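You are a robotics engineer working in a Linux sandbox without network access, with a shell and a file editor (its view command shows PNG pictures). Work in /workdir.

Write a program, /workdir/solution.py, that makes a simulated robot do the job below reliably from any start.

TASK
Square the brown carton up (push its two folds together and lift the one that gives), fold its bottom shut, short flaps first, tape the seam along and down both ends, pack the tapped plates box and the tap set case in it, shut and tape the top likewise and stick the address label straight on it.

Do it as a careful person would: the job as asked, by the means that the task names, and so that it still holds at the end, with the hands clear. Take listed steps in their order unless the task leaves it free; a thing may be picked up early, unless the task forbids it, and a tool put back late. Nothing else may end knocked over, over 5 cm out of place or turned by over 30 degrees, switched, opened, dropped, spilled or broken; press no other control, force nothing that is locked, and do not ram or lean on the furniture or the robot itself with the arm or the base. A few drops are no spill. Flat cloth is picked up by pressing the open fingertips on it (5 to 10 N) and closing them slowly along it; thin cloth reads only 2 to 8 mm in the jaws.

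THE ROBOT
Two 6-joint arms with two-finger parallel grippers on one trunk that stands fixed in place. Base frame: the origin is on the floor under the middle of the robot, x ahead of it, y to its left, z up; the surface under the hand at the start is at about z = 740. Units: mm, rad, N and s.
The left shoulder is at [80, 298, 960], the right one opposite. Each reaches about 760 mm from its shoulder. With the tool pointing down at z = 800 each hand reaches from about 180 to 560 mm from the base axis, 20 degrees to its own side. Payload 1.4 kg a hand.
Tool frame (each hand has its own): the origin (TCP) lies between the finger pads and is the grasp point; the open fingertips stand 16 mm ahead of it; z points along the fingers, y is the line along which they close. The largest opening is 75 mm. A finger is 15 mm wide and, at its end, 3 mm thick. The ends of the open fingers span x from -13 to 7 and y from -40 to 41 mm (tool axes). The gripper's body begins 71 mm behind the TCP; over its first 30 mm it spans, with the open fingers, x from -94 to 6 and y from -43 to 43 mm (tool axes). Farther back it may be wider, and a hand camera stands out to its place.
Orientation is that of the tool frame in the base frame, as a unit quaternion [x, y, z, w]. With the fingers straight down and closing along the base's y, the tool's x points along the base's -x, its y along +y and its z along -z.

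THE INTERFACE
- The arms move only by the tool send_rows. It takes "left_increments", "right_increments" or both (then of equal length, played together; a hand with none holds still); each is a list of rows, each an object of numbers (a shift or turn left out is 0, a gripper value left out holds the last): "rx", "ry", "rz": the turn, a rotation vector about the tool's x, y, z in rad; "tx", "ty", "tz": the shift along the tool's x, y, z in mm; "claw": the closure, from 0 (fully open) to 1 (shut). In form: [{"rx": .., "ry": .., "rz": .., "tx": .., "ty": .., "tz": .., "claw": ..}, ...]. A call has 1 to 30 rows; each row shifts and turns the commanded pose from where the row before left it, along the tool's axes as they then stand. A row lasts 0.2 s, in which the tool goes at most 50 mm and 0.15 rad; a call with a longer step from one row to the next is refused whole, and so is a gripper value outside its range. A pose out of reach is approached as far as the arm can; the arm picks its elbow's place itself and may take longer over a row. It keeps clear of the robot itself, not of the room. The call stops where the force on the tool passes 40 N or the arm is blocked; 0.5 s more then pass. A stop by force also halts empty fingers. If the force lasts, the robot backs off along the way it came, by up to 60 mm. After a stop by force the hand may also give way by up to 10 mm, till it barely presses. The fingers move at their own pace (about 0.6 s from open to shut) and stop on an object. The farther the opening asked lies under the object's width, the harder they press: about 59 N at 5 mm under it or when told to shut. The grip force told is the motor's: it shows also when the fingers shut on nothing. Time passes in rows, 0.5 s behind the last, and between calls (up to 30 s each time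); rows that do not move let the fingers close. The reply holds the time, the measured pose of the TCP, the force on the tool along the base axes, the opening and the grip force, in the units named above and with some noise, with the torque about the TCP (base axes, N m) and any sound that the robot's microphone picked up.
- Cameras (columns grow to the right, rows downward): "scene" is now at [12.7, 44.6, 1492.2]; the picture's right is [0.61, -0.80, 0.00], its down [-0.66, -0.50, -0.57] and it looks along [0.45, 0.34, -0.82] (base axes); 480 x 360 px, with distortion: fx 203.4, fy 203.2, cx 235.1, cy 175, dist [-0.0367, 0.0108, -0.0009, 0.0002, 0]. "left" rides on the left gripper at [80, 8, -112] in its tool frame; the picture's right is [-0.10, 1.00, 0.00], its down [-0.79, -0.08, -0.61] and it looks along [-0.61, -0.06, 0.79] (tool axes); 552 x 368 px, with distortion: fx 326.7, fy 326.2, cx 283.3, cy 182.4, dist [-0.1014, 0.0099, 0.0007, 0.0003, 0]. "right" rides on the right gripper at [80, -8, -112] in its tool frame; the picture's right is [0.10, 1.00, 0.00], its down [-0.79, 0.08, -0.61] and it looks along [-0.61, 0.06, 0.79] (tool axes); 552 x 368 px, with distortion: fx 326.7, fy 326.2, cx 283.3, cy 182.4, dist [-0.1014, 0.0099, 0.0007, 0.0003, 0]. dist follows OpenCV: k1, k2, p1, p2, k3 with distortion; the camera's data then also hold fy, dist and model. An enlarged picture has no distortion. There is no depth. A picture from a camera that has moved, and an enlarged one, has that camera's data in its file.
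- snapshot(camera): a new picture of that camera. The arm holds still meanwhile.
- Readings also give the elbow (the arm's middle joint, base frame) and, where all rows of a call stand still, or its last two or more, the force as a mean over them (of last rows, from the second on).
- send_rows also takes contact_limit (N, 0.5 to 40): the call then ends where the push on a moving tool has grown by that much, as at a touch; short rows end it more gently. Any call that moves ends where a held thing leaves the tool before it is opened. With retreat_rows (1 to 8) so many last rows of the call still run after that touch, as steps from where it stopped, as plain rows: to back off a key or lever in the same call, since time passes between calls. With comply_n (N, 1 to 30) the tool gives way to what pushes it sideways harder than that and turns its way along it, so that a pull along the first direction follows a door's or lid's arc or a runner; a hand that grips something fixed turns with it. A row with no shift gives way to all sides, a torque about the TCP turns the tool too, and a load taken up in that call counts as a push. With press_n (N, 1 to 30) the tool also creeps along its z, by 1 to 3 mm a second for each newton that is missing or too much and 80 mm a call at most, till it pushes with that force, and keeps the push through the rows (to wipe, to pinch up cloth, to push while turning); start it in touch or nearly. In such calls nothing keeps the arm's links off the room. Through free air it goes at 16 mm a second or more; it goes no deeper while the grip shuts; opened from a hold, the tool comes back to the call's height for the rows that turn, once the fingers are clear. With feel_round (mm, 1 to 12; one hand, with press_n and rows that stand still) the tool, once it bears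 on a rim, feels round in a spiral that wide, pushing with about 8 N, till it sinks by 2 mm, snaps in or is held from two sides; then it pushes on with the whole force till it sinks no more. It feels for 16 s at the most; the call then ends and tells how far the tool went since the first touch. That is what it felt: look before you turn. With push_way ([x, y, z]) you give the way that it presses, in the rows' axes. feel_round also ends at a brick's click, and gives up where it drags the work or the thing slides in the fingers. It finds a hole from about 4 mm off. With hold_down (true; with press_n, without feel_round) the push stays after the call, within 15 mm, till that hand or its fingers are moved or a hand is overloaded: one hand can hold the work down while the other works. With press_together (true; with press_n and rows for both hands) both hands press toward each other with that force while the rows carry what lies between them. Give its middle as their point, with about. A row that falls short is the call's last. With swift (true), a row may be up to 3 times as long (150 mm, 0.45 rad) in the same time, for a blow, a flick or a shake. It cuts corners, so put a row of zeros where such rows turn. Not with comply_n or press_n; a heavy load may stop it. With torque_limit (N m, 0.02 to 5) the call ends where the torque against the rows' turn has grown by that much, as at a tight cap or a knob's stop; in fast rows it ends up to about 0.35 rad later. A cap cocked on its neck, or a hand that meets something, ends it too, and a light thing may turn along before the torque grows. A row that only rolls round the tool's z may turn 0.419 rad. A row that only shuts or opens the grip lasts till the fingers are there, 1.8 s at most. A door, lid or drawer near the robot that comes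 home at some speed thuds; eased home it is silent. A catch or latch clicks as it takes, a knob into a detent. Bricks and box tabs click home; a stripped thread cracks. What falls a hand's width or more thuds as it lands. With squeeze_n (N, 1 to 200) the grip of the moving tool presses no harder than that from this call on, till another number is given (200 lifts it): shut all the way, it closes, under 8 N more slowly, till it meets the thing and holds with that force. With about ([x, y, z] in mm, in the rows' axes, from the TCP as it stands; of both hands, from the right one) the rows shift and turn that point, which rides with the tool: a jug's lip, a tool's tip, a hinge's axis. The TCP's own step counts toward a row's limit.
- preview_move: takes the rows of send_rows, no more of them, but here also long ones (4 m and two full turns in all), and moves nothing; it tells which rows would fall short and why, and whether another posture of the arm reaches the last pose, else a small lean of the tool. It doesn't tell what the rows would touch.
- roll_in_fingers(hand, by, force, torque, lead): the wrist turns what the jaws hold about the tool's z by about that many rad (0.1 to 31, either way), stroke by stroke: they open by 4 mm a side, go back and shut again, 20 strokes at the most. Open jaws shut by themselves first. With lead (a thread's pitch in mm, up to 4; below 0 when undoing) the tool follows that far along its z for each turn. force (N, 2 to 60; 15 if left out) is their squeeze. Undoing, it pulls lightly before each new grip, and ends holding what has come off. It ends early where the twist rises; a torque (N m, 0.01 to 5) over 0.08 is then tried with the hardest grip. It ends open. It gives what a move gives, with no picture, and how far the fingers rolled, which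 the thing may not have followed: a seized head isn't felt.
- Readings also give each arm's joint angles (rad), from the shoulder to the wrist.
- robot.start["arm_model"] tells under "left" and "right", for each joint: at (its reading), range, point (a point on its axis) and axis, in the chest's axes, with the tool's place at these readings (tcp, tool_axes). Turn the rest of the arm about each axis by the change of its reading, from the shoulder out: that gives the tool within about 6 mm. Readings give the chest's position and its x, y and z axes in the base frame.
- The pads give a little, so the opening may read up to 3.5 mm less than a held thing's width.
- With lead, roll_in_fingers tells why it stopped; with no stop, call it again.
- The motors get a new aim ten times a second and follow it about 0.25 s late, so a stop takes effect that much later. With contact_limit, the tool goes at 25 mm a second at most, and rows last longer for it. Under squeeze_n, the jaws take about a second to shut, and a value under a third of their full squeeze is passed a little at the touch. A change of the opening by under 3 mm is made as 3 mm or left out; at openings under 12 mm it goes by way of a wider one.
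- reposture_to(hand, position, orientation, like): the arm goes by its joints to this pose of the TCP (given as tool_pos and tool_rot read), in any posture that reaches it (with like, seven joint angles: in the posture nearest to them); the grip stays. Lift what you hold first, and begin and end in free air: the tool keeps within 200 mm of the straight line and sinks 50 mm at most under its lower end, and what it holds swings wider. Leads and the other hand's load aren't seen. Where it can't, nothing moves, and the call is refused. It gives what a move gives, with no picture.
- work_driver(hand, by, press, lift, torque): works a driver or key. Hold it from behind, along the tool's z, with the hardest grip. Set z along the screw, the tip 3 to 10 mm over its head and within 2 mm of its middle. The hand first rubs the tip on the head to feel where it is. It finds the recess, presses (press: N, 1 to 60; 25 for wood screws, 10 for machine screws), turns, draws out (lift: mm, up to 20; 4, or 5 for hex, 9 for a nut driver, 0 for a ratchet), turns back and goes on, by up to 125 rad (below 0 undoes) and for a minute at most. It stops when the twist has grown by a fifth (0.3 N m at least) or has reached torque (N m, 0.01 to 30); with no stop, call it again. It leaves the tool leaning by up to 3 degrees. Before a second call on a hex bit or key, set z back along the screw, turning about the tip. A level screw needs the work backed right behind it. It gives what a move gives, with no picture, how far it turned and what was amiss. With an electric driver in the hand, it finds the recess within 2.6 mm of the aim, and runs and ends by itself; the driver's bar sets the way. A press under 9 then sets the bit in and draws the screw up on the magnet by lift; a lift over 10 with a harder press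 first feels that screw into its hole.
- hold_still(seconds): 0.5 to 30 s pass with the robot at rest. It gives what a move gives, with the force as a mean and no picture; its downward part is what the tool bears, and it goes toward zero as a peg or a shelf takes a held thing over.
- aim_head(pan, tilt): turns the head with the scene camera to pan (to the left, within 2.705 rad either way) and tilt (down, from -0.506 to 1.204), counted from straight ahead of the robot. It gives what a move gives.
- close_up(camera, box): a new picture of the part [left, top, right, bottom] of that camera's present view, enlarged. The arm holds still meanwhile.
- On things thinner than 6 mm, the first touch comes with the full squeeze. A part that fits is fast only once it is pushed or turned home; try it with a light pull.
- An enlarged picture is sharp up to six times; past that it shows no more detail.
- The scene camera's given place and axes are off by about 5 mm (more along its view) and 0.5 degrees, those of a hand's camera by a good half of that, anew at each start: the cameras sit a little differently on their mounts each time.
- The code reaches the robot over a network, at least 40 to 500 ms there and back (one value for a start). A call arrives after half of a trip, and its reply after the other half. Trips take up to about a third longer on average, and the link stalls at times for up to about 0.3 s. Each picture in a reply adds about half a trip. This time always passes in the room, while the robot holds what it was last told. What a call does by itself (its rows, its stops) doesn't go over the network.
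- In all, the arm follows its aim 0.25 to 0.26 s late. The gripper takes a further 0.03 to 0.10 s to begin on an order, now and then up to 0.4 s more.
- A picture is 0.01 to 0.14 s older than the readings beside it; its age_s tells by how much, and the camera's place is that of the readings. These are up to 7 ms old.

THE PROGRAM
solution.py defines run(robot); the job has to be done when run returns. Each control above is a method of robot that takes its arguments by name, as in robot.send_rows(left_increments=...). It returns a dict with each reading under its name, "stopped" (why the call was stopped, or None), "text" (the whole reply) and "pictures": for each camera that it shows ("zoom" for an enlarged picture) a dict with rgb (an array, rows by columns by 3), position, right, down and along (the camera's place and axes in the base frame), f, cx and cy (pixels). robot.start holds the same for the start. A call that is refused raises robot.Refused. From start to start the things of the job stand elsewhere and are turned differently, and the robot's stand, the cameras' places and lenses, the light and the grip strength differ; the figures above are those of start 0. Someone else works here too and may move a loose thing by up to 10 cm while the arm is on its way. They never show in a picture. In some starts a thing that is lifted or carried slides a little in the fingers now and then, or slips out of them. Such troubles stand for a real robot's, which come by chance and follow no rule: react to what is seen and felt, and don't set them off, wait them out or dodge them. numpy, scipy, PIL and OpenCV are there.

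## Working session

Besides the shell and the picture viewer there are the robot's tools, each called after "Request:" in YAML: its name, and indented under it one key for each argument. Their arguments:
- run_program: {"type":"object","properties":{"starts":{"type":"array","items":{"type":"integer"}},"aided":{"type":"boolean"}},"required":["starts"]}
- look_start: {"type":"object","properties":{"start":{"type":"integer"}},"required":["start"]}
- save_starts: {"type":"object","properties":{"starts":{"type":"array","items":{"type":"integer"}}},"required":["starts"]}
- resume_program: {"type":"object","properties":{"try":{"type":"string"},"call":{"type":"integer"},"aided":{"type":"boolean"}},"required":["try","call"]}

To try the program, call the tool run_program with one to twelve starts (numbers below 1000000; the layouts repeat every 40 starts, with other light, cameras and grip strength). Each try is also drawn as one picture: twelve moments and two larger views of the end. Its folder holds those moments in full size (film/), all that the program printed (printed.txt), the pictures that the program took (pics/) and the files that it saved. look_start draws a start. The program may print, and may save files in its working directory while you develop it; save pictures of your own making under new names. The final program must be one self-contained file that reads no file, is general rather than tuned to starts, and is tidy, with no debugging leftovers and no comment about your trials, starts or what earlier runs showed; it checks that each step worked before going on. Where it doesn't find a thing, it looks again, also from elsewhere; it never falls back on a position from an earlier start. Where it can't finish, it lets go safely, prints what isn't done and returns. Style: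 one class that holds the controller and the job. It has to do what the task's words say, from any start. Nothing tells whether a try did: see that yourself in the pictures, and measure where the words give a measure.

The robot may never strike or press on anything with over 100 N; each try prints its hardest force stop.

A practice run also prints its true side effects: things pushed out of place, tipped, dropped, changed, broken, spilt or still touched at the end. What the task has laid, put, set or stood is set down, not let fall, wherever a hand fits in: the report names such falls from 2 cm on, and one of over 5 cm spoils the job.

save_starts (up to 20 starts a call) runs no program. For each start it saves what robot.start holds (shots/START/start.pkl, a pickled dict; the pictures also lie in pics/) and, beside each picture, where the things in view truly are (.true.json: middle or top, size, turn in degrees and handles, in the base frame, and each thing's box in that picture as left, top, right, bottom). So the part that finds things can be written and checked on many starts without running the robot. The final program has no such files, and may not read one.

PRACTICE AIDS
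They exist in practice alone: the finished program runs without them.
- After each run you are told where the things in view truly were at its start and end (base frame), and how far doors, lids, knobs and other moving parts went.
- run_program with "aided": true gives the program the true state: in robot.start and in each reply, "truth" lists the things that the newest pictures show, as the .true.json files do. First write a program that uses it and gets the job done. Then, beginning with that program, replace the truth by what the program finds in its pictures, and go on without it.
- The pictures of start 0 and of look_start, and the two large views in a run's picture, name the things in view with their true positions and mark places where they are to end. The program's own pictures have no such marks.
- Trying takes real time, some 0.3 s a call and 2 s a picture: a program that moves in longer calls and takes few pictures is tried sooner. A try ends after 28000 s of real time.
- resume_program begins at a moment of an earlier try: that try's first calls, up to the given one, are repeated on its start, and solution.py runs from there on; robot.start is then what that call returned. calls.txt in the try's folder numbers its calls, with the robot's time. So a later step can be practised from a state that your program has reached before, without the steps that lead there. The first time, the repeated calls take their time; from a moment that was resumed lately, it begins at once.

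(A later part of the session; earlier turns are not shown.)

```bash
cd /workdir && cat prog/20_vision.py prog/30_motion.py
```

```text
# Pictures

def project(picture, points):
    local = at(inv(picture['pose']), points)
    xy = local[..., :2] / np.maximum(local[..., 2:], 1)
    r2 = np.minimum((xy ** 2).sum(-1, keepdims=True), 2.5)
    k1, k2, p1, p2 = picture['dist'][:4]
    bent = xy * (1 + r2 * (k1 + r2 * k2) + 2 * xy @ [[p2], [p1]]) + r2 * vec(p2, p1)
    return picture['middle'] + picture['focus'] * bent


def on_plane(picture, pixels, plane):
    """Where the rays through pixels of an enlarged picture meet the x-y plane of a pose."""
    xy = (np.asarray(pixels) - picture['middle']) / picture['focus']
    rot, origin = picture['pose'][:3, :3], picture['pose'][:3, 3]
    rays = xy @ rot[:, :2].T + rot[:, 2]
    return origin + rays * ((plane[:3, 3] - origin) @ plane[:3, 2] / (rays @ plane[:3, 2]))[..., None]


def sample(image, pixels, outside=np.nan):
    return map_coordinates(image, [pixels[..., 1], pixels[..., 0]], order=1, cval=outside)


def silhouette(picture, solid, margin=0):
    mask = np.zeros(picture['rgb'].shape[:2], np.uint8)
    for B, half in solid:
        pixels = np.clip(project(picture, at(B, CORNERS * (half + margin))), -9999, 9999)
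        cv2.fillConvexPoly(mask, cv2.convexHull(np.int32(pixels.round())), 1)
    return mask > 0


def discs(picture, balls, margin):
    mask = np.zeros(picture['rgb'].shape[:2], np.uint8)
    radii = (balls[:, 3] + margin) * picture['focus'][0] / np.maximum(at(inv(picture['pose']), balls[:, :3])[:, 2], 200)
    for middle, radius in zip(project(picture, balls[:, :3]).astype(int).tolist(), radii):
        cv2.circle(mask, middle, int(radius), 1, -1)
    return mask > 0


def table_colour(picture):
    """The colour that grey has in this light."""
    pixels = picture['rgb'][silhouette(picture, [(pose((520, 50, TABLE)), vec(220, 520, 1))])] + 1.0
    return pixels[np.argsort(pixels[:, 0] / pixels[:, 2])][len(pixels) // 10:len(pixels) // 2].mean(0)


def channels(picture, grey):
    return np.log(cv2.GaussianBlur(picture['rgb'] / grey, (0, 0), 0.7) + 0.15).transpose(2, 0, 1)


def colour_mask(picture, name, grey):
    red, green, blue = channels(picture, grey)
    mask = {'carton': (red - blue > 0.34) & (red - green < 0.65), 'gun': red - green > 0.65,
            'tap set case': blue - red > 0.3}[name]
    return binary_opening(binary_fill_holes(mask & ~picture['hidden']), iterations=2)


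def tape_shows(picture, grey, points, across):
    """Whether all the points are of a deeper orange than the card on both sides of them."""
    red, _, blue = channels(picture, grey)
    tape, *card = (sample(red - blue, project(picture, points + across * side)) for side in (0, -45, 45))
    return np.all(tape - np.mean(card, 0) > 0.25)


def spread(points, states):
    """Points of a thing at the origin, carried to each of many states."""
    x, y, yaw = states.T.reshape(3, -1, *[1] * (points.ndim - 1))
    flat = (points[..., 0] + 1j * points[..., 1]) * np.exp(1j * np.radians(yaw)) + x + 1j * y
    return np.stack(np.broadcast_arrays(flat.real, flat.imag, points[..., 2]), -1)


def search(score, middle, span, step, radius):
    """The x, y and yaw within a span round the middle that score best, from coarse to fine; and that score."""
    scale = vec(1, 1, np.degrees(1 / radius))
    ranges = [np.linspace(m - s, m + s, 1 + int(np.ceil(2 * s / d))) for m, s, d in zip(middle, span, step * scale)]
    states = np.stack(np.meshgrid(*ranges), -1).reshape(-1, 3)
    while True:
        scores = np.concatenate([score(states[first:first + 4000], step) for first in range(0, len(states), 4000)])
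        states = states[np.argsort(-scores)[:30]]
        if step < 0.6:
            return states[0], scores.max()
        step /= 2
        states = (states[:, None] + np.array(list(np.ndindex(3, 3, 3))) * step * scale - step * scale).reshape(-1, 3)
        states = np.unique(states.round(3), axis=0)


def find_bright(picture, box, middle, span):
    """Where the outline of a box, given at the origin, is brighter inside than outside; and how well, up to 1."""
    B, half = box
    image = np.where(picture['hidden'], np.nan, cv2.GaussianBlur(np.log(picture['rgb'].mean(-1) + 15), (0, 0), 0.8))
    normals = np.array([AHEAD, LEFT, -AHEAD, -LEFT])[:, None]
    pixel = norm(vec(*middle[:2], TABLE) - picture['pose'][:3, 3]) / picture['focus'][0]

    def score(states, step):
        rim = normals + np.roll(normals, 1, 0) * np.linspace(-0.85, 0.85, 4 if step > 8 else 12)[:, None]
        contrast = 0
        for level in (UP, -UP)[:1 + int(half[2] > 5)]:
            inner, outer = (spread(at(B, (rim + level) * half + normals * side * max(0.8 * step, pixel)), states)
                            for side in (-1, 1))
            seen = level[2] > 0 or ((outer - inner) * (picture['pose'][:3, 3] - inner)).sum(-1) > 0
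            contrast += seen * (sample(image, project(picture, inner)) - sample(image, project(picture, outer)))
        sides = np.nan_to_num(contrast / (abs(contrast) + 0.08), nan=0.2).mean(-1)
        return 0.7 * sides.mean(-1) + 0.3 * sides.min(-1)

    return search(score, middle, span, 11, norm(half))


def find_coloured(picture, mask, solid, middle, span):
    """About where a solid, given at the origin, lies within a mask."""
    points = balls_of(solid, 25)[:, :3]
    points = np.random.default_rng(0).permutation(points)[:120]
    image = cv2.GaussianBlur(np.where(picture['hidden'], 0.5, mask), (0, 0), 2)

    def score(states, step):
        return sample(image, project(picture, spread(points, states)), 0.3).mean(-1)

    return search(score, middle, span, 20, norm(points[:, :2]).max())[0]


def fit_outline(picture, mask, solid_of, state, freedom):
    """The state near a given one whose solid has the mask's outline; and how well they overlap, up to 1."""
    pixel = norm(vec(*state[:2], TABLE) - picture['pose'][:3, 3]) / picture['focus'][0]
    unseen = np.pad(binary_dilation(picture['hidden'], iterations=2)[2:-2, 2:-2], 2, constant_values=True)
    outside = distance_transform_edt(~(mask | unseen))
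    rim = np.argwhere(mask & ~binary_erosion(mask) & ~unseen & silhouette(picture, solid_of(state), 35))[:, ::-1]
    rim = rim[::1 + len(rim) // 300]
    free = np.flatnonzero(freedom)
    shares = np.linspace(0, 1, 4)[:, None, None, None]

    def changed(change):
        return state + np.bincount(free, change * freedom[free], len(state))

    def misfit(change):
        pixels = project(picture, corners(solid_of(changed(change))))
        depths = []
        for box in pixels:
            hull = box[cv2.convexHull(np.float32(box), returnPoints=False)[:, 0]]
            normals = (np.roll(hull, -1, 0) - hull)[:, ::-1] * (1, -1)
            depths.append(((rim @ normals.T - (hull * normals).sum(1)) / (norm(normals) + 1e-9)).max(1))
        edges = pixels[:, EDGES[:, 0]] * shares + pixels[:, EDGES[:, 1]] * (1 - shares)
        beyond = np.maximum(sample(outside, edges, 0).ravel() - 0.5, 0)
        return np.r_[(np.min(depths, 0) + 0.5) * pixel, 0.5 * beyond * pixel, 3 * change]

    change = np.zeros(len(free))
    for loss in ('soft_l1', 'cauchy'):
        change = least_squares(misfit, change, loss=loss, f_scale=2, xtol=1e-3, ftol=1e-4, max_nfev=25).x
    solid = solid_of(changed(change))
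    model = silhouette(picture, solid) & ~unseen
    spilt = mask & silhouette(picture, solid, 35) & ~binary_fill_holes(silhouette(picture, solid, 2)) & ~unseen
    return changed(change), (model & mask).sum() / max((model | spilt).sum(), 50)


def matches(reference, picture, plane, half, pitch, reach):
    """Points of a printed plane as the reference shows them, and their pixels in another picture."""
    patch, border = 12, 12 + reach
    corner = -half[:2] - (border + patch) * pitch
    grid = np.stack(np.meshgrid(*[np.arange(c, -c, pitch) for c in corner], 0), -1)[:, :, 0]
    flats = [sample(np.log(np.float32(p['rgb'][..., 2]) + 15), project(p, at(plane, grid)), 5)
             for p in (reference, picture)]
    known, seen = (cv2.GaussianBlur(flat, (0, 0), 1.3) - cv2.GaussianBlur(flat, (0, 0), 5) for flat in flats)
    inside = np.pad(np.ones(np.subtract(known.shape, 2 * (border + patch)), np.uint8), border + patch)
    features = cv2.goodFeaturesToTrack(known, 120, 0.02, 12, mask=inside, blockSize=9)
    pairs = []
    for x, y in [] if features is None else features[:, 0].astype(int):
        likeness = cv2.matchTemplate(seen[y - border:y + border + 1, x - border:x + border + 1],
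                                     known[y - patch:y + patch + 1, x - patch:x + patch + 1], cv2.TM_CCOEFF_NORMED)
        _, best, _, (i, j) = cv2.minMaxLoc(likeness)
        if best > (0.85 if pitch < 2 else 0.6) and 0 < min(i, j) and max(i, j) < 2 * reach:
            before, after = likeness[(j, j - 1), (i - 1, i)], likeness[(j, j + 1), (i + 1, i)]
            peak = vec(i, j) - reach + (before - after) / (2 * (before + after - 2 * best) - 1e-9)
            pairs.append([(x, y), peak + (x, y)])
    pairs = np.reshape(pairs, (-1, 2, 2))
    if len(pairs) > 8:
        pairs = pairs[cv2.findHomography(pairs[:, 0], pairs[:, 1], cv2.RANSAC, 2)[1].ravel() > 0]
    points = at(plane, np.pad(corner + pairs * pitch, ((0, 0), (0, 0), (0, 1))))
    return points[:, 0], project(picture, points[:, 1])


def sighting(sheet, picture, rounds):
    """Pixels of a printed sheet (picture, plane, half sizes), and the same in a hand's picture."""
    reference, plane, half = sheet

    def moved(change):
        return dict(picture, pose=picture['pose'] @ nudge(change))

    for pitch, reach in rounds:
        points, pixels = matches(reference, picture, plane, half, pitch, reach)
        if len(points) < 5:
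            return None
        picture = moved(least_squares(lambda change: np.r_[(project(moved(change), points) - pixels).ravel(),
                                                           change / 3], np.zeros(6)).x)
    return project(reference, points), pixels


def fingertips(pictures):
    """Pixels of the open fingers' tips, from pictures of one hand that have their pose in its frame."""
    steady = np.percentile([picture['rgb'].mean(-1) for picture in pictures], 70, axis=0)
    tips = []
    for x, y in project(pictures[0], OPEN_TIPS).astype(int) - 25:
        window = steady[y:y + 60, x:x + 50]
        rows, columns = np.nonzero(binary_opening(window < (np.percentile(window, 3) + np.median(window)) / 2))
        tips.append((x + columns[rows < rows.min() + 3].mean(), y + rows.min() - 0.5))
    return np.array(tips)


# How far things usually are from where they are read: six joints, or a shift and a turn.
USUAL_ERRORS = {'scene camera': (5, 5, 8, 0.5, 0.5, 0.5), 'leaflet': (0, 0, 20, 5, 5, 0),
                **{hand + ' base': (4, 4, 4, 1, 1, 0) for hand in SIDE},
                **{hand + ' joints': (1, 1, 1, 3, 3, 3) for hand in SIDE},
                **{hand + ' camera': (2, 2, 3, 0.3, 0.3, 0.3) for hand in SIDE}}
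PLAY = np.radians([0.05, 0.05, 0.05, 0.2, 0.2, 0.35])


def stand(hand, errors):
    return pose(base(hand)) @ nudge(errors[hand + ' base']) @ pose(-base(hand))


def true_tool(hand, q, errors):
    """The pose of the tool at the motors' readings q."""
    return stand(hand, errors) @ fk(hand, q + np.radians(errors[hand + ' joints']) - sag(hand, q))


def adjustment(sheets, views):
    """The errors of the arms and of the cameras' mounts under which all views of the sheets agree."""
    pictures = {hand: [view['picture'] for view in views if view['hand'] == hand] for hand in SIDE}
    if min(map(len, pictures.values())) < 3:
        raise RuntimeError("the hands' cameras do not see the leaflet")
    tips = {hand: fingertips(pictures[hand]) for hand in SIDE}

    def errors_of(shares):
        return dict(zip(USUAL_ERRORS, shares.reshape(-1, 6) * list(USUAL_ERRORS.values())))

    def miss(view, errors, played=0):
        hand, picture = view['hand'], view['picture']
        camera = true_tool(hand, view['joints'] + played, errors) @ picture['pose'] @ nudge(errors[hand + ' camera'])
        misses = []
        for name, (there, here) in view['seen'].items():
            reference, plane, _ = sheets[name]
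            points = on_plane(dict(reference, pose=reference['given'] @ nudge(errors['scene camera'])), there,
                              plane @ nudge(errors.get(name, np.zeros(6))))
            misses.append((project(dict(picture, pose=camera), points) - here) * 9 / np.sqrt(len(here) + 30))
        return np.concatenate(misses, None)

    def misfit(shares):
        errors = errors_of(shares)
        misses = [project(dict(first, pose=first['pose'] @ nudge(errors[hand + ' camera'])), OPEN_TIPS) - tips[hand]
                  for hand, (first, *_) in pictures.items()]
        for view, effect in zip(views, effects):
            whole = miss(view, errors)
            played = np.linalg.solve(effect @ effect.T + np.eye(6), effect @ whole)
            misses += [whole - played @ effect, played]
        misses = np.concatenate(misses, None)
        return np.r_[misses / (1 + misses ** 2) ** 0.25, shares]

    shares = np.zeros(6 * len(USUAL_ERRORS))
    for _ in range(2):
        guess = errors_of(shares)
        effects = [[miss(view, guess, step) for step in np.diag(PLAY)] - miss(view, guess) for view in views]
        fit = least_squares(misfit, shares, ftol=1e-2)
        shares = fit.x
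    if fit.cost > 40 * len(views):
        raise RuntimeError('the cameras do not agree')
    return errors_of(shares)


# Where each thing is sought (middle and span of x, y and yaw), and the things that look like it.
SOUGHT = {'leaflet': (vec(610, -50, 0), (130, 250, 14), ()),
          'label': (vec(560, 150, 0), (210, 300, 70), ('leaflet',)),
          'gun': (vec(500, -320, 20), (220, 200, 90), ()),
          'carton': (np.r_[420, -70, 15, form(90, 88)], (170, 220, 85), ('gun',)),
          'tap set case': (vec(450, 160, 0), (230, 460, 90), ('label',)),
          'tapped plates box': (vec(450, 160, 0), (230, 460, 90), ('leaflet', 'label', 'tap set case'))}


class Packer:
    """Drives the robot through the job."""

    def __init__(self, robot):
        self.robot = robot
        self.readings = dict(robot.start)
        self.heard = ''
        self.random = np.random.default_rng(0)
        self.errors = {part: np.zeros(6) for part in USUAL_ERRORS}
        self.sent = {hand: self.read_pose(hand) for hand in SIDE}
        self.things = {}  # the state of each thing that stands on the table
        self.held = {}  # for a hand, the name of what it holds and the tool's pose in that thing's frame
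        self.scene = self.grey = self.drawings = None
        self.gun_home = None

    # Readings and rows. All poses are true ones; only read_pose and sent are in the motors' terms.

    def call(self, control, **arguments):
        reply = getattr(self.robot, control)(**arguments)
        self.readings.update(reply)
        self.heard += str(reply.get('heard') or '')
        return reply

    def read_pose(self, hand):
        rot = Rotation.from_quat(self.readings[hand + '_tool_rot']).as_matrix()
        return pose(self.readings[hand + '_tool_pos'], rot)

    def opening(self, hand):
        return self.readings[hand + '_opening']

    def tool(self, hand):
        return true_tool(hand, ik(hand, self.read_pose(hand)), self.errors)

    def aim(self, hand):
        return true_tool(hand, ik(hand, self.sent[hand]), self.errors)

    def motors(self, hand, T):
        """The motors' readings at which the tool has a pose."""
        q = ik(hand, inv(stand(hand, self.errors)) @ T) - np.radians(self.errors[hand + ' joints'])
        return q + sag(hand, q)

    def slack(self, hand, T):
        """How many degrees the nearest joint is from its end at a pose."""
        q = ik(hand, inv(stand(hand, self.errors)) @ T) - np.radians(self.errors[hand + ' joints'])
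        return np.degrees(min((q - JOINT_LOW).min(), (JOINT_HIGH - q).min(), q[2] - FOREARM_BEND - 0.2)) - 1

    def play(self, paths, openings=None, **options):
        """Sends each hand through its poses, one a row."""
        for first in range(0, max(map(len, paths.values())), 30):
            arguments = {}
            for hand, path in paths.items():
                rows = arguments[hand + '_increments'] = []
                for T in path[first:first + 30]:
                    goal = fk(hand, self.motors(hand, T))
                    step = inv(self.sent[hand]) @ goal
                    rows.append(dict(zip(('rx', 'ry', 'rz', 'tx', 'ty', 'tz'), np.r_[rotvec(step), step[:3, 3]].tolist())))
                    if openings and hand in openings:
                        rows[-1]['claw'] = float(np.clip(1 - openings[hand] / 75, 0, 1))
                    self.sent[hand] = goal
            try:
                reply = self.call('send_rows', **arguments, **options)
                trouble = reply['stopped'] or ('out of reach' in reply['text'] and 'a pose was out of reach')
            except self.robot.Refused as refusal:
                trouble = str(refusal)
            if trouble:
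                self.sent.update({hand: self.read_pose(hand) for hand in paths})
                raise RuntimeError(trouble)

    def move(self, goals, speed=150, openings=None, **options):
        """Takes the hands in step along straight lines, each to a pose or through a list of them."""
        goals = {hand: goal if isinstance(goal, list) else [goal] for hand, goal in goals.items()}
        paths = {hand: [self.aim(hand)] for hand in goals}
        for leg in range(max(map(len, goals.values()))):
            ends = {hand: (paths[hand][-1], goal[min(leg, len(goal) - 1)]) for hand, goal in goals.items()}
            steps = [inv(A) @ B for A, B in ends.values()]
            count = 1 + int(max(max(norm(D[:3, 3]) / (0.2 * speed), norm(rotvec(D)) / 0.12) for D in steps))
            for hand, (A, B) in ends.items():
                paths[hand] += [between(A, B, (row + 1) / count) for row in range(count)]
        self.play({hand: path[1:] for hand, path in paths.items()}, openings, **options)

    def push_on(self, goals, **options):
        """Like move, but the joints keep the tension that they have, so a hand under load gets there."""
        most = vec(0.02, 0.025, 0.025, 0.22, 0.22, 0.15)
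        tensed = {}
        for hand, goal in goals.items():
            tension = np.clip(ik(hand, self.aim(hand)) - ik(hand, self.tool(hand)), -most, most)
            tensed[hand] = [fk(hand, ik(hand, T) + tension) for T in (goal if isinstance(goal, list) else [goal])]
        self.move(tensed, **options)

    def relax(self, *hands):
        self.move({hand: self.tool(hand) for hand in hands}, speed=80)

    def grip(self, hand, opening, squeeze=200):
        self.play({hand: [self.aim(hand)] * 6}, {hand: opening}, squeeze_n=squeeze)
        return self.opening(hand)

    def wait(self, seconds):
        self.call('hold_still', seconds=seconds)

    # Ways through free air

    def obstacles(self, *but):
        return ROBOT + sum((bulk(name, state) for name, state in self.things.items() if name not in but), [])

    def balls(self, hand, T=None, opening=None):
        q = ik(hand, self.tool(hand) if T is None else T)
        balls = arm_balls(hand, q, self.opening(hand) if opening is None else opening)
        return np.vstack([balls, self.load(hand, q)])

    def load(self, hand, q):
        if hand not in self.held:
            return np.zeros((0, 4))
        name, grip = self.held[hand]
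        return np.pad(at(fk(hand, q) @ inv(grip), LOADS[name]), ((0, 0), (0, 1)))

    def room(self, hand, poses, opening, solid):
        """How well a hand gets through poses: its least gap from a solid, cut where a joint nears its end."""
        slack = min(self.slack(hand, T) for T in poses)
        if slack < 0:
            return slack - 100
        return min(2 * slack, min(gap(self.balls(hand, T, opening), solid) for T in poses))

    def route(self, hand, goal, opening):
        """Joint angles that lead a hand to a pose past all that is known, by few and short detours."""
        solid, other = self.obstacles() + TABLE_TOP, self.balls(OTHER[hand])

        def clearance(q):
            balls = np.vstack([arm_balls(hand, q, opening), self.load(hand, q)])
            return min(gap(balls, solid), (cdist(balls[:, :3], other[:, :3]) - balls[:, 3:] - other[:, 3]).min() - 20)

        def free(a, b):
            for q in np.linspace(a, b, 2 + int(abs(b - a) @ reach / 20)):
                if clearance(q) < min(22, *(near - 3 + abs(q - end) @ reach / 12 for end, near in ends)):
                    return False
            return True

        reach = vec(400, 400, 330, 240, 180, 100)
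        start, end = ik(hand, self.aim(hand)), ik(hand, goal)
        ends = [(start, clearance(start)), (end, clearance(end))]
        if free(start, end):
            return [start, end]
        trees = [[start]], [[end]]
        for attempt in range(1500):
            grown, met = trees[attempt % 2], trees[1 - attempt % 2]
            way = grown[int(len(grown) * self.random.random() ** 3)]
            via = way[-1] + self.random.normal(0, self.random.uniform(20, 130) / reach)
            via = np.clip(via, np.maximum(JOINT_LOW + 0.15, (-1.3, -0.4, 0.7, -2, -1.3, -3)), JOINT_HIGH - 0.2)
            if np.allclose(ik(hand, fk(hand, via)), via) and clearance(via) > 22 and free(way[-1], via):
                grown.append(way + [via])
                for rest in met[:1] + sorted(met[1:], key=lambda w: abs(w[-1] - via) @ reach)[:2]:
                    if free(via, rest[-1]):
                        return (grown[-1] + rest[::-1])[::-1 if attempt % 2 else 1]
        raise RuntimeError(f'the {hand} hand finds no free way')

    def travel(self, hand, goal, opening=None):
        """Takes a hand through free air to a pose."""
        way = self.route(hand, goal, max(self.opening(hand), opening or 0))
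        path = []
        for a, b in zip(way, way[1:]):
            fine = [fk(hand, q) for q in np.linspace(a, b, 21)]
            steps = [inv(A) @ B for A, B in zip(fine, fine[1:])]
            count = 1 + int(20 * max(max(norm(D[:3, 3]) / 42, norm(rotvec(D)) / 0.13) for D in steps))
            path += [fk(hand, q) for q in np.linspace(a, b, count + 1)]
        self.play({hand: path}, None if opening is None else {hand: opening})

    def stand_clear(self, *hands):
        """Takes the hands out of the scene camera's view of the table."""
        for hand in hands or SIDE:
            goal = fk(hand, vec(0.75 * SIDE[hand], -0.05, 1.75, 1.2, 0, 0))
            if self.held.get(hand, [None])[0] == 'gun':
                goal = fk(hand, vec(-0.3, -0.3, 1.9, 0.45, 0, 0))
            if norm(goal[:3, 3] - self.aim(hand)[:3, 3]) > 30:
                self.travel(hand, goal)
```

```bash
cd /workdir && cat prog/40_look.py prog/50_handling.py prog/60_carton.py
```

```text
    # Looking

    def picture(self, camera, box=None):
        """A new picture, with the camera's true pose and the part that the arms hide."""
        if box:
            shot = self.call('close_up', camera=camera, box=box)['pictures']['zoom']
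        else:
            shot = self.call('snapshot', camera=camera)['pictures'][camera]
        given = pose(shot['position'], np.column_stack([shot['right'], shot['down'], shot['along']]))
        picture = {'rgb': np.asarray(shot['rgb']), 'given': given, 'pose': given @ nudge(self.errors[camera + ' camera']),
                   'focus': vec(shot['f'], shot.get('fy', shot['f'])), 'middle': vec(shot['cx'], shot['cy']),
                   'dist': shot.get('dist', np.zeros(5))}
        if camera == 'scene':
            return dict(picture, hidden=discs(picture, np.vstack([self.balls(hand) for hand in SIDE]), 16))
        picture['pose'] = self.tool(camera) @ inv(self.read_pose(camera)) @ picture['pose']
        hidden = np.zeros(picture['rgb'].shape[:2], np.uint8)
        for finger in np.split(self.balls(camera)[:2 * len(FINGER), :3], 2):
            outline = project(picture, finger[:, None] + 2 * CORNERS).reshape(-1, 2)
            cv2.fillConvexPoly(hidden, cv2.convexHull(np.int32(outline)), 1)
        return dict(picture, hidden=(hidden > 0) | silhouette(picture, placed(self.tool(camera), RAIL)))

    def view(self, points, margin=40):
        """An enlarged picture of the scene camera that holds the points."""
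        pixels = project(self.scene, np.reshape(points, (-1, 1, 3)) + CORNERS * (margin, margin, 0)).reshape(-1, 2)
        size = vec(*self.scene['rgb'].shape[1::-1])
        half = size / 2 * np.clip((np.ptp(pixels, axis=0) / size).max(), 1 / 6, 1)
        middle = np.clip((pixels.min(0) + pixels.max(0)) / 2, half, size - half)
        return self.picture('scene', np.r_[middle - half, middle + half].round().astype(int).tolist())

    def spot(self, name, picture, middle, span, freedom=()):
        """A thing's state from a picture, within a span round the middle, and how well it fits."""
        alike = sum((bulk(other, self.things[other]) for other in SOUGHT[name][2] if other in self.things), [])
        hidden = picture['hidden'] | silhouette(picture, alike)
        if name == 'carton':
            hidden |= discs(picture, self.drawings, 4)
        picture = dict(picture, hidden=hidden)
        solid = shape(name, np.r_[0, 0, 0, middle[3:]])
        if name in ('leaflet', 'label', 'tapped plates box'):
            state, fit = find_bright(picture, solid[0], middle, span)
            return state, fit + 0.25
        mask = colour_mask(picture, name, self.grey)
        guesses = [np.r_[find_coloured(picture, mask, solid, middle[:3], span), middle[3:]]] + [middle] * (span[0] < 30)
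        return max((fit_outline(picture, mask, lambda state: shape(name, state), guess, np.r_[30, 30, 15, freedom])
                    for guess in guesses), key=lambda pair: pair[1])

    def overview(self):
        return self.view([(220, -500, TABLE), (220, 520, TABLE), (760, 0, 1020)], 10)

    def find(self, name, forms=None, freedom=()):
        """Seeks a thing all over the table, with the hands out of the way and from several turns of the head."""
        self.stand_clear()
        middle, span, _ = SOUGHT[name]
        for pan in (0, 0.3, -0.3):
            if pan:
                self.turn_head(pan)
            overview, found = self.overview(), []
            for rest in forms or [self.things.get(name, middle)[3:]]:
                state, _ = self.spot(name, overview, np.r_[middle[:3], rest], span)
                found.append(self.spot(name, self.view(corners(shape(name, state))), state, (15, 15, 10), freedom))
            if pan:
                self.turn_head(0)
            state, fit = max(found, key=lambda pair: pair[1])
            if fit > 0.7:
                self.things[name] = state
                return state
        raise RuntimeError(f'the {name} is not to be seen')

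    def still_there(self, name, camera='scene'):
        """Whether a thing is where it was last seen. A hand's camera also sharpens that place."""
        before = self.things[name]
        picture = self.view(corners(shape(name, before))) if camera == 'scene' else self.picture(camera)
        state, fit = self.spot(name, picture, before, (12, 12, 8))
        if fit < 0.75 or norm((state - before)[:3] * (1, 1, 1.5)) > 10:
            return False
        if camera != 'scene':
            self.things[name] = state
        return True

    def approach(self, name, plan, opening, camera='scene'):
        """Takes hands to the poses that a plan gives for a thing's state, and anew if it is moved meanwhile."""
        for _ in range(4):
            for hand, T in plan(self.things[name]).items():
                self.travel(hand, eased(hand, T), opening)
            if self.still_there(name, camera):
                return self.things[name]
            self.find(name)
        raise RuntimeError(f'the {name} does not stay where it is seen')

    def turn_head(self, pan):
        self.call('aim_head', pan=pan, tilt=0.95)
        self.scene = self.picture('scene')

    def survey(self):
        self.turn_head(0)
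        self.stand_clear()
        overview = self.overview()
        self.grey = table_colour(overview)
        leaflet = shape('leaflet', self.find('leaflet'))
        brown = np.argwhere(colour_mask(overview, 'carton', self.grey) & silhouette(overview, leaflet))[:, ::-1]
        self.drawings = np.pad(on_plane(overview, brown, leaflet[0][0]), ((0, 0), (0, 1)))
        for name in list(SOUGHT)[1:]:
            self.find(name)

    def outlooks(self, hand, plane, count):
        """Poses from which a hand's camera sees the middle of a plane, each unlike the others."""
        solid, poses = self.obstacles() + TABLE_TOP, []
        for _ in range(1000):
            eye = self.random.uniform((200, -100, 880), (560, 420, 1160)) * (1, SIDE[hand], 1)
            sight = unit(plane[:3, 3] - eye)
            T = tip_pose(eye, axes(sight, AHEAD) @ rz(self.random.uniform(0, 360)) @ ry(24), CAMERA)
            if (sight @ plane[:3, 2] < -0.55 and 150 < norm(plane[:3, 3] - eye) < 480 and self.slack(hand, T) > 10
                    and gap(self.balls(hand, T, 75), solid) > 55):
                poses.append(T)
        if len(poses) <= count:
            return poses
        joints = np.array([ik(hand, T) for T in poses]) * (2, 2, 2, 1.5, 1.5, 0.7)
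        chosen = [np.argmax(norm(joints - joints.mean(0)))]
        while len(chosen) < count:
            chosen.append(np.argmax(cdist(joints, joints[chosen]).min(1)))
        return [poses[k] for k in chosen]

    def views_from(self, hand, T, sheets):
        """What a hand's camera sees of the printed sheets from a pose."""
        self.travel(hand, T, 75)
        self.wait(0.5)
        picture, read = self.picture(hand), self.read_pose(hand)
        rounds = ((3, 36), (1.5, 8), (1, 5)) if len(sheets) == 1 else ((1.2, 16), (0.8, 5))
        seen = {name: pixels for name, sheet in sheets.items() if (pixels := sighting(sheet, picture, rounds))}
        return [{'hand': hand, 'joints': ik(hand, read), 'seen': seen,
                 'picture': dict(picture, pose=inv(read) @ picture['given'])}] if seen else []

    def calibrate(self):
        """Finds the errors of the arms and the cameras' mounts from printed things that all the cameras see."""
        self.survey()
        sheets, views = {}, []
        for tour in ({'leaflet': 7}, {'label': 4, 'tap set case': 4}):
            for name in tour:
                B, half = shape(name, self.things[name])[0]
                sheets[name] = self.view(corners([(B, half)]), 15), B @ pose(UP * half[2]), half - 8
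            for hand in SIDE:
                poses = [T for name, count in tour.items() for T in self.outlooks(hand, sheets[name][1], count)]
                for T in sorted(poses, key=lambda T: ik(hand, T)[5]):
                    views += self.views_from(hand, T, sheets)
                self.stand_clear(hand)
            self.errors = adjustment(sheets, views)
            self.survey()

    # Picking and placing

    def pick(self, hand, name, grips):
        """Lifts a thing by the handiest of some grips."""
        width = GRIP_WIDTH[name]
        opening = min(width + 30, 72)

        def handiest(state):
            return max(grips, key=lambda grip: self.grip_room(hand, name, state, grip))

        def above(state):
            return {hand: shifted(frame(name, state) @ handiest(state) @ pose((30, 0, 0)), UP * 80)}

        for _ in range(3):
            grip = handiest(self.approach(name, above, 75, hand))
            F = frame(name, self.things[name])
            self.move({hand: [shifted(F @ grip, UP * 45), F @ grip]}, 90, {hand: opening})
            if abs(self.grip(hand, 0, 200 if name == 'gun' else 22) - width + 1) < 4:
                self.held[hand] = name, grip
                state = self.things.pop(name)
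                self.move({hand: self.holding(hand, shifted(F, UP * 50))}, 90)
                return state
            self.grip(hand, opening)
            self.move({hand: shifted(F @ grip, UP * 60)})
            self.find(name)
        raise RuntimeError(f'the {name} cannot be gripped')

    def grip_room(self, hand, name, state, grip):
        T = frame(name, state) @ grip
        return min(self.room(hand, [T, shifted(T, UP * 55)], GRIP_WIDTH[name] + 20, self.obstacles(name)), 16)

    def holding(self, hand, F, force=(0, 0, 0)):
        """The command that puts the frame of what a hand holds at F, pushing there with a force."""
        name, grip = self.held[hand]
        weight = (at(F, GUN_MIDDLE), UP * GUN_WEIGHT) if name == 'gun' else (F[:3, 3], UP * ITEM_WEIGHT)
        return loaded(hand, F @ grip, weight, (F[:3, 3], vec(*force)))

    def put(self, hand, state):
        """Sets what a hand holds down on the table."""
        name = self.held[hand][0]
        F = frame(name, state)
        self.travel(hand, self.holding(hand, shifted(F, UP * 50)))
        self.move({hand: self.holding(hand, shifted(F, UP * 10))}, 90)
        self.move({hand: F @ self.held[hand][1]}, 30)
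        self.grip(hand, GRIP_WIDTH[name] + 20)
        del self.held[hand]
        self.things[name] = state
        self.move({hand: shifted(self.aim(hand), UP * 55)})

    def park(self, name, zone):
        """Sets an item down at the left, clear of a zone of balls."""
        self.pick(L, name, [item_grip(name, end, offset, pitch) for offset in (0, 20, -20)
                            for pitch in (0, 15, -15, 30) for end in (0, 180)])
        others = self.obstacles()

        def merit(state):
            solid = shape(name, state)
            return min(gap(zone, solid) - 30, gap(balls_of(solid), others) - 30,
                       self.grip_room(L, name, state, self.held[L][1])) - abs(state[1]) / 200

        self.put(L, max((vec(x, y, yaw) for y in range(300, 541, 40) for x in (360, 400, 440) for yaw in (0, 180)),
                        key=merit))

    # Squaring the carton

    def work_spot(self):
        """The carton's place where each hand reaches two flaps and the gun runs from end to end."""
        return vec(np.clip(self.things['leaflet'][0] - 180, 388, 405), -35, 57)

    def squaring_zone(self, state):
        """Balls where the carton and the hands will be while it is squared at a place."""
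        overfolded = np.r_[at(on_table(state), LEFT * 120)[:2], state[2], form(90, -45)]
        holds = fold_holds(state, radius=158, back=15)
        return np.vstack([balls_of(carton_solid(state) + carton_solid(overfolded), 40)]
                         + [arm_balls(hand, ik(hand, T), 0) for hand, T in holds.items()])

    def squaring_room(self, state):
        slack = min(self.slack(hand, T) for angle in (0, 130) for hand, T in fold_holds(state, angle).items())
        return min(gap(self.squaring_zone(state), self.obstacles('carton', *ITEMS)), 6 * slack, state[0] - 350, 30)

    def make_room(self):
        """Parks the items that are in the way and slides the flat carton to where it can be squared."""
        work = balls_of([(on_table(self.work_spot()), vec(120, 150, 20))], 30)
        for _ in range(8):
            for name in ('carton', 'gun', *ITEMS):
                self.find(name)
            spot = state = self.things['carton']
            if self.squaring_room(state) < 15 or abs(state[2] - 4) > 12:
                spot = max((np.r_[x, y, 4, state[3:]] for x in range(380, 470, 15) for y in range(-180, 21, 20)),
                           key=lambda spot: self.squaring_room(spot) - norm(spot[:2] - (410, -60)) / 25)
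            zone = np.vstack([work, self.squaring_zone(spot)]
                             + [balls_of(carton_solid(place), 30) + (0, 0, 0, 15) for place in np.linspace(state, spot, 4)])
            in_the_way = [name for name in ITEMS if gap(zone, shape(name, self.things[name])) < 18]
            if in_the_way:
                self.park(in_the_way[-1], zone)
            elif norm((spot - state)[:3] * (1, 1, 2)) > 12:
                self.slide(spot)
            else:
                return
        raise RuntimeError('there is no room to square the carton')

    def slide(self, spot):
        def room(station):
            holds = edge_holds(self.things['carton'], station, 10, 0)
            return min(min(self.room(hand, [T], 0, self.obstacles('carton')), T[0, 3] - 295, 15)
                       for hand, T in holds.items())

        station = max((0, -30, 30, -60, 60, -90, 90), key=room)
        state = self.approach('carton', lambda state: edge_holds(state, station, 10, 40), 0)
        self.move(edge_holds(state, station, 10, -3), 50)
        levels = [at(self.tool(hand), TIP)[2] - TABLE + 3 for hand in SIDE]
        self.move(together([edge_holds(place, station, -6, levels) for place in np.linspace(state, spot, 8)]), 50)
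        self.move(together([edge_holds(spot, station, 12, heights) for heights in (levels, 40)]), 80)

    def square(self):
        """Pushes the folds together and raises the right one, so far past square that it springs back to it."""
        farthest = 134
        for _ in range(8):
            begin = max(75 - self.things['carton'][SHEAR], 0)
            radius = 130 if begin else 155
            if not begin:
                self.make_room()
            state = self.approach('carton', lambda state: fold_holds(state, begin, radius + 5, 15, 30), 0)
            self.move({L: [fold_holds(state, back=3, height=6)[L], fold_holds(state, height=-6)[L]],
                       R: fold_holds(state, begin, radius, height=-3)[R]}, 40)
            level = 0 if begin else at(self.tool(R), TIP)[2] - TABLE + 2
            way = [(begin, 120)] if begin else [(0, 152), (0, 120), (10, 116)]
            self.move({R: [fold_holds(state, *polar, height=level)[R] for polar in way]}, 30)
            self.move({R: [fold_holds(state, angle)[R] for angle in np.linspace(way[-1][0], farthest, 20)]}, 80)
            self.wait(5)
            self.move({R: [fold_holds(state, angle)[R] for angle in range(farthest, 55, -8)]}, 100)
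            self.move({L: fold_holds(state, back=35, height=30)[L], R: fold_holds(state, 50, 170)[R]})
            shear = self.find('carton', [form(90, 88), form(90, 40), form(90, 0)], (0, 30))[SHEAR]
            if shear < 3.5:
                return
            if shear < 30:
                farthest += int(np.clip(shear * 0.55, 2, 10))
        raise RuntimeError('the carton does not come square')

    # Turning the carton

    def tip_over(self, point, force, level, spot=None):
        """Lifts the carton by a point (across, height) of its end walls till it has swung under that point, carries
        it to a spot, and sets it down with the point at a level."""
        def pinch(place, height=point[1], spare=0, force=0):
            return wall_pinch(at(on_table(place), (point[0], 0, height)), place[2], spare, force)

        state = self.approach('carton', lambda state: pinch(state, spare=30), 0)
        here, there = state[:3], state[:3] if spot is None else spot
        top = 10 + norm(at(inv(on_table(state)), corners(carton_solid(state)))[..., ::2] - point).max()
        self.move(pinch(here, spare=6), 80)
        stations = [np.r_[here, point[1]]] * 2 + [np.r_[here, top], np.r_[there, top], np.r_[there, level - 5]]
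        for a, b in zip(stations, stations[1:]):
            self.move(together([pinch(place, place[3], 0, force) for place in np.linspace(a, b, 5)]), 30)
            self.wait(0.5)
        self.move(pinch(there, level - 5, 30), 50)
        self.things['carton'] = np.r_[there, state[3:]]

    def stand_up(self):
        """Stands the open carton with its bottom, which lay toward the robot, up."""
        for _ in range(4):
            self.tip_over((-30, 72), 5, LONG_HINGE + FLAP + 30)
            if not self.find('carton', [form(), form(90)], (0, 3))[ROLL]:
                return
        raise RuntimeError('the carton does not stand up')

    def turn_upright(self):
        """Turns the carton from its flaps onto a side, and from there onto its taped bottom."""
        for _ in range(6):
            if self.things['carton'][ROLL]:
                self.tip_over((-35, 70), 6, LONG_HINGE + 37)
                standing = form(lower=90)
            else:
                self.tip_over((-50, 104), 6, HALF_WIDTH + 52, self.work_spot() + (40, -5, -32))
                standing = form(upper=90)
            if self.find('carton', [standing, form(90, upper=90)])[LOWER][0]:
                return
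        raise RuntimeError('the carton does not turn over')

    def pinch_flap(self, hand, flap):
        for _ in range(3):
            H = hinge(self.approach('carton', lambda state: {hand: flap_pinch(hand, hinge(state, flap), 95)}, 60), flap)
            self.move({hand: flap_pinch(hand, H, 25)}, 100)
            if self.grip(hand, 0) > 1:
                return H
            self.grip(hand, 60)
            self.move({hand: flap_pinch(hand, H, 95)})
            self.find('carton')
        raise RuntimeError("the carton's flap cannot be gripped")

    def settle(self):
        """Slides the standing carton to the work spot by a flap."""
        for _ in range(4):
            state = self.things['carton']
            if norm((state[:3] - self.work_spot()) / (15, 15, 5)) < 1:
                return
            self.pinch_flap(R, RIGHT_SHORT)
            hinges = [hinge(place, RIGHT_SHORT) for place in np.linspace(self.things['carton'], np.r_[self.work_spot(), state[3:]], 8)]
            self.move({R: [flap_pinch(R, H, 33) for H in hinges] + [flap_pinch(R, hinges[-1], 25)]}, 70)
            self.grip(R, 60)
            self.move({R: flap_pinch(R, hinges[-1], 95)})
            self.things['carton'] = np.r_[self.work_spot(), state[3:]]
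            self.find('carton', freedom=(0, 3))
        raise RuntimeError('the carton does not come to the work spot')

    # Folding

    def crease_short(self):
        """Folds the right short flap so far into the carton that it springs back to level."""
        held = self.pinch_flap(L, LEFT_SHORT)
        H = hinge(self.things['carton'], RIGHT_SHORT)

        def push(angle, opening=60, effort=1):
            force = effort * np.interp(angle, (0, 15, 50, 90), (0, 6, 6, 4))
            return on_flap(R, H, angle, opening, np.interp(angle, (0, 40, 90, 130), (0, 20, 15, 0)), 24, force)

        self.travel(R, push(-25), 60)
        self.move({R: [push(angle) for angle in range(-20, 111, 5)]}, 100)
        for angle, opening in ((125, 49), (140, 37), (150, 28)):
            self.move({R: [push(angle, opening)] * 3}, 60, {R: opening})
        self.wait(8)
        self.move({R: [push(angle, effort=0) for angle in range(140, 50, -10)] + [flap_pinch(R, H, 95)]}, 80, {R: 60})
        self.relax(L)
        self.grip(L, 60)
        self.move({L: flap_pinch(L, held, 95)})
        self.things['carton'][UPPER][RIGHT_SHORT] = 92

    def fold(self, hand, H, push, goal=90):
        """Folds a flap down in strokes, by the poses that push gives for its angles, while the other hand
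        keeps the carton where it is."""
        other, angle = OTHER[hand], 5
        hold, tip = self.tool(other), at(inv(push(0)), flap_point(H, 0)[0])
        for _ in range(14):
            self.push_on({hand: push(angle), other: hold}, speed=100)
            drift = (at(self.tool(other), TIP) - at(hold, TIP)) * (1, 1, 0)
            out, _, up = at(inv(H), at(self.tool(hand), tip) - drift)
            reached = bearing((up, -out)) + 2
            if reached > goal - 5:
                return
            angle = np.clip(reached + 22, angle, goal)
        raise RuntimeError('a flap does not go down')

    def fold_rest(self):
        """Sweeps the left short flap down and folds the long ones over it."""
        def ready(state, out=60, spare=25):
            point = at(carton_frame(state), (22, 0, SHORT_HINGE - 8))
            return {L: astride(hinge(state, LEFT_SHORT) @ pose((out, -22, 0)), 0, 70),
                    R: wall_pinch(point, state[2], spare)[R]}

        self.find('carton')
        self.grip(L, 70)
        self.grip(R, 0)
        state = self.approach('carton', ready, None)
        short = hinge(state, LEFT_SHORT) @ pose(LEFT * -22)
        near, far = (shifted(hinge(state, flap), rz(state[2]) @ LEFT * 30) for flap in (NEAR_LONG, FAR_LONG))
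        self.move(ready(state, 20, 0), 60)
        self.fold(L, short, lambda angle: astride(short, angle, 70), 97)
        self.push_on({L: [astride(short @ pose(LEFT * -10), 95, 44)] * 4}, openings={L: 44})
        self.move({R: ready(state)[R]}, 60)
        state[UPPER][LEFT_SHORT] = 92
        self.travel(R, on_flap(R, near, -20), 70)
        self.fold(R, near, lambda angle: on_flap(R, near, angle))
        self.relax(L)
        self.move({L: [flap_pinch(L, far, 85), flap_pinch(L, far, 85, 60), on_flap(L, far, -20, lean=30)]}, 100, {L: 70})
        self.fold(L, far, lambda angle: on_flap(L, far, angle, lean=30))
        self.wait(8)
        self.move({L: [on_flap(L, far, angle, lean=30) for angle in range(85, 0, -10)],
                   R: [on_flap(R, near, angle) for angle in range(85, 0, -10)]})
        state[UPPER][:2] = 53
```

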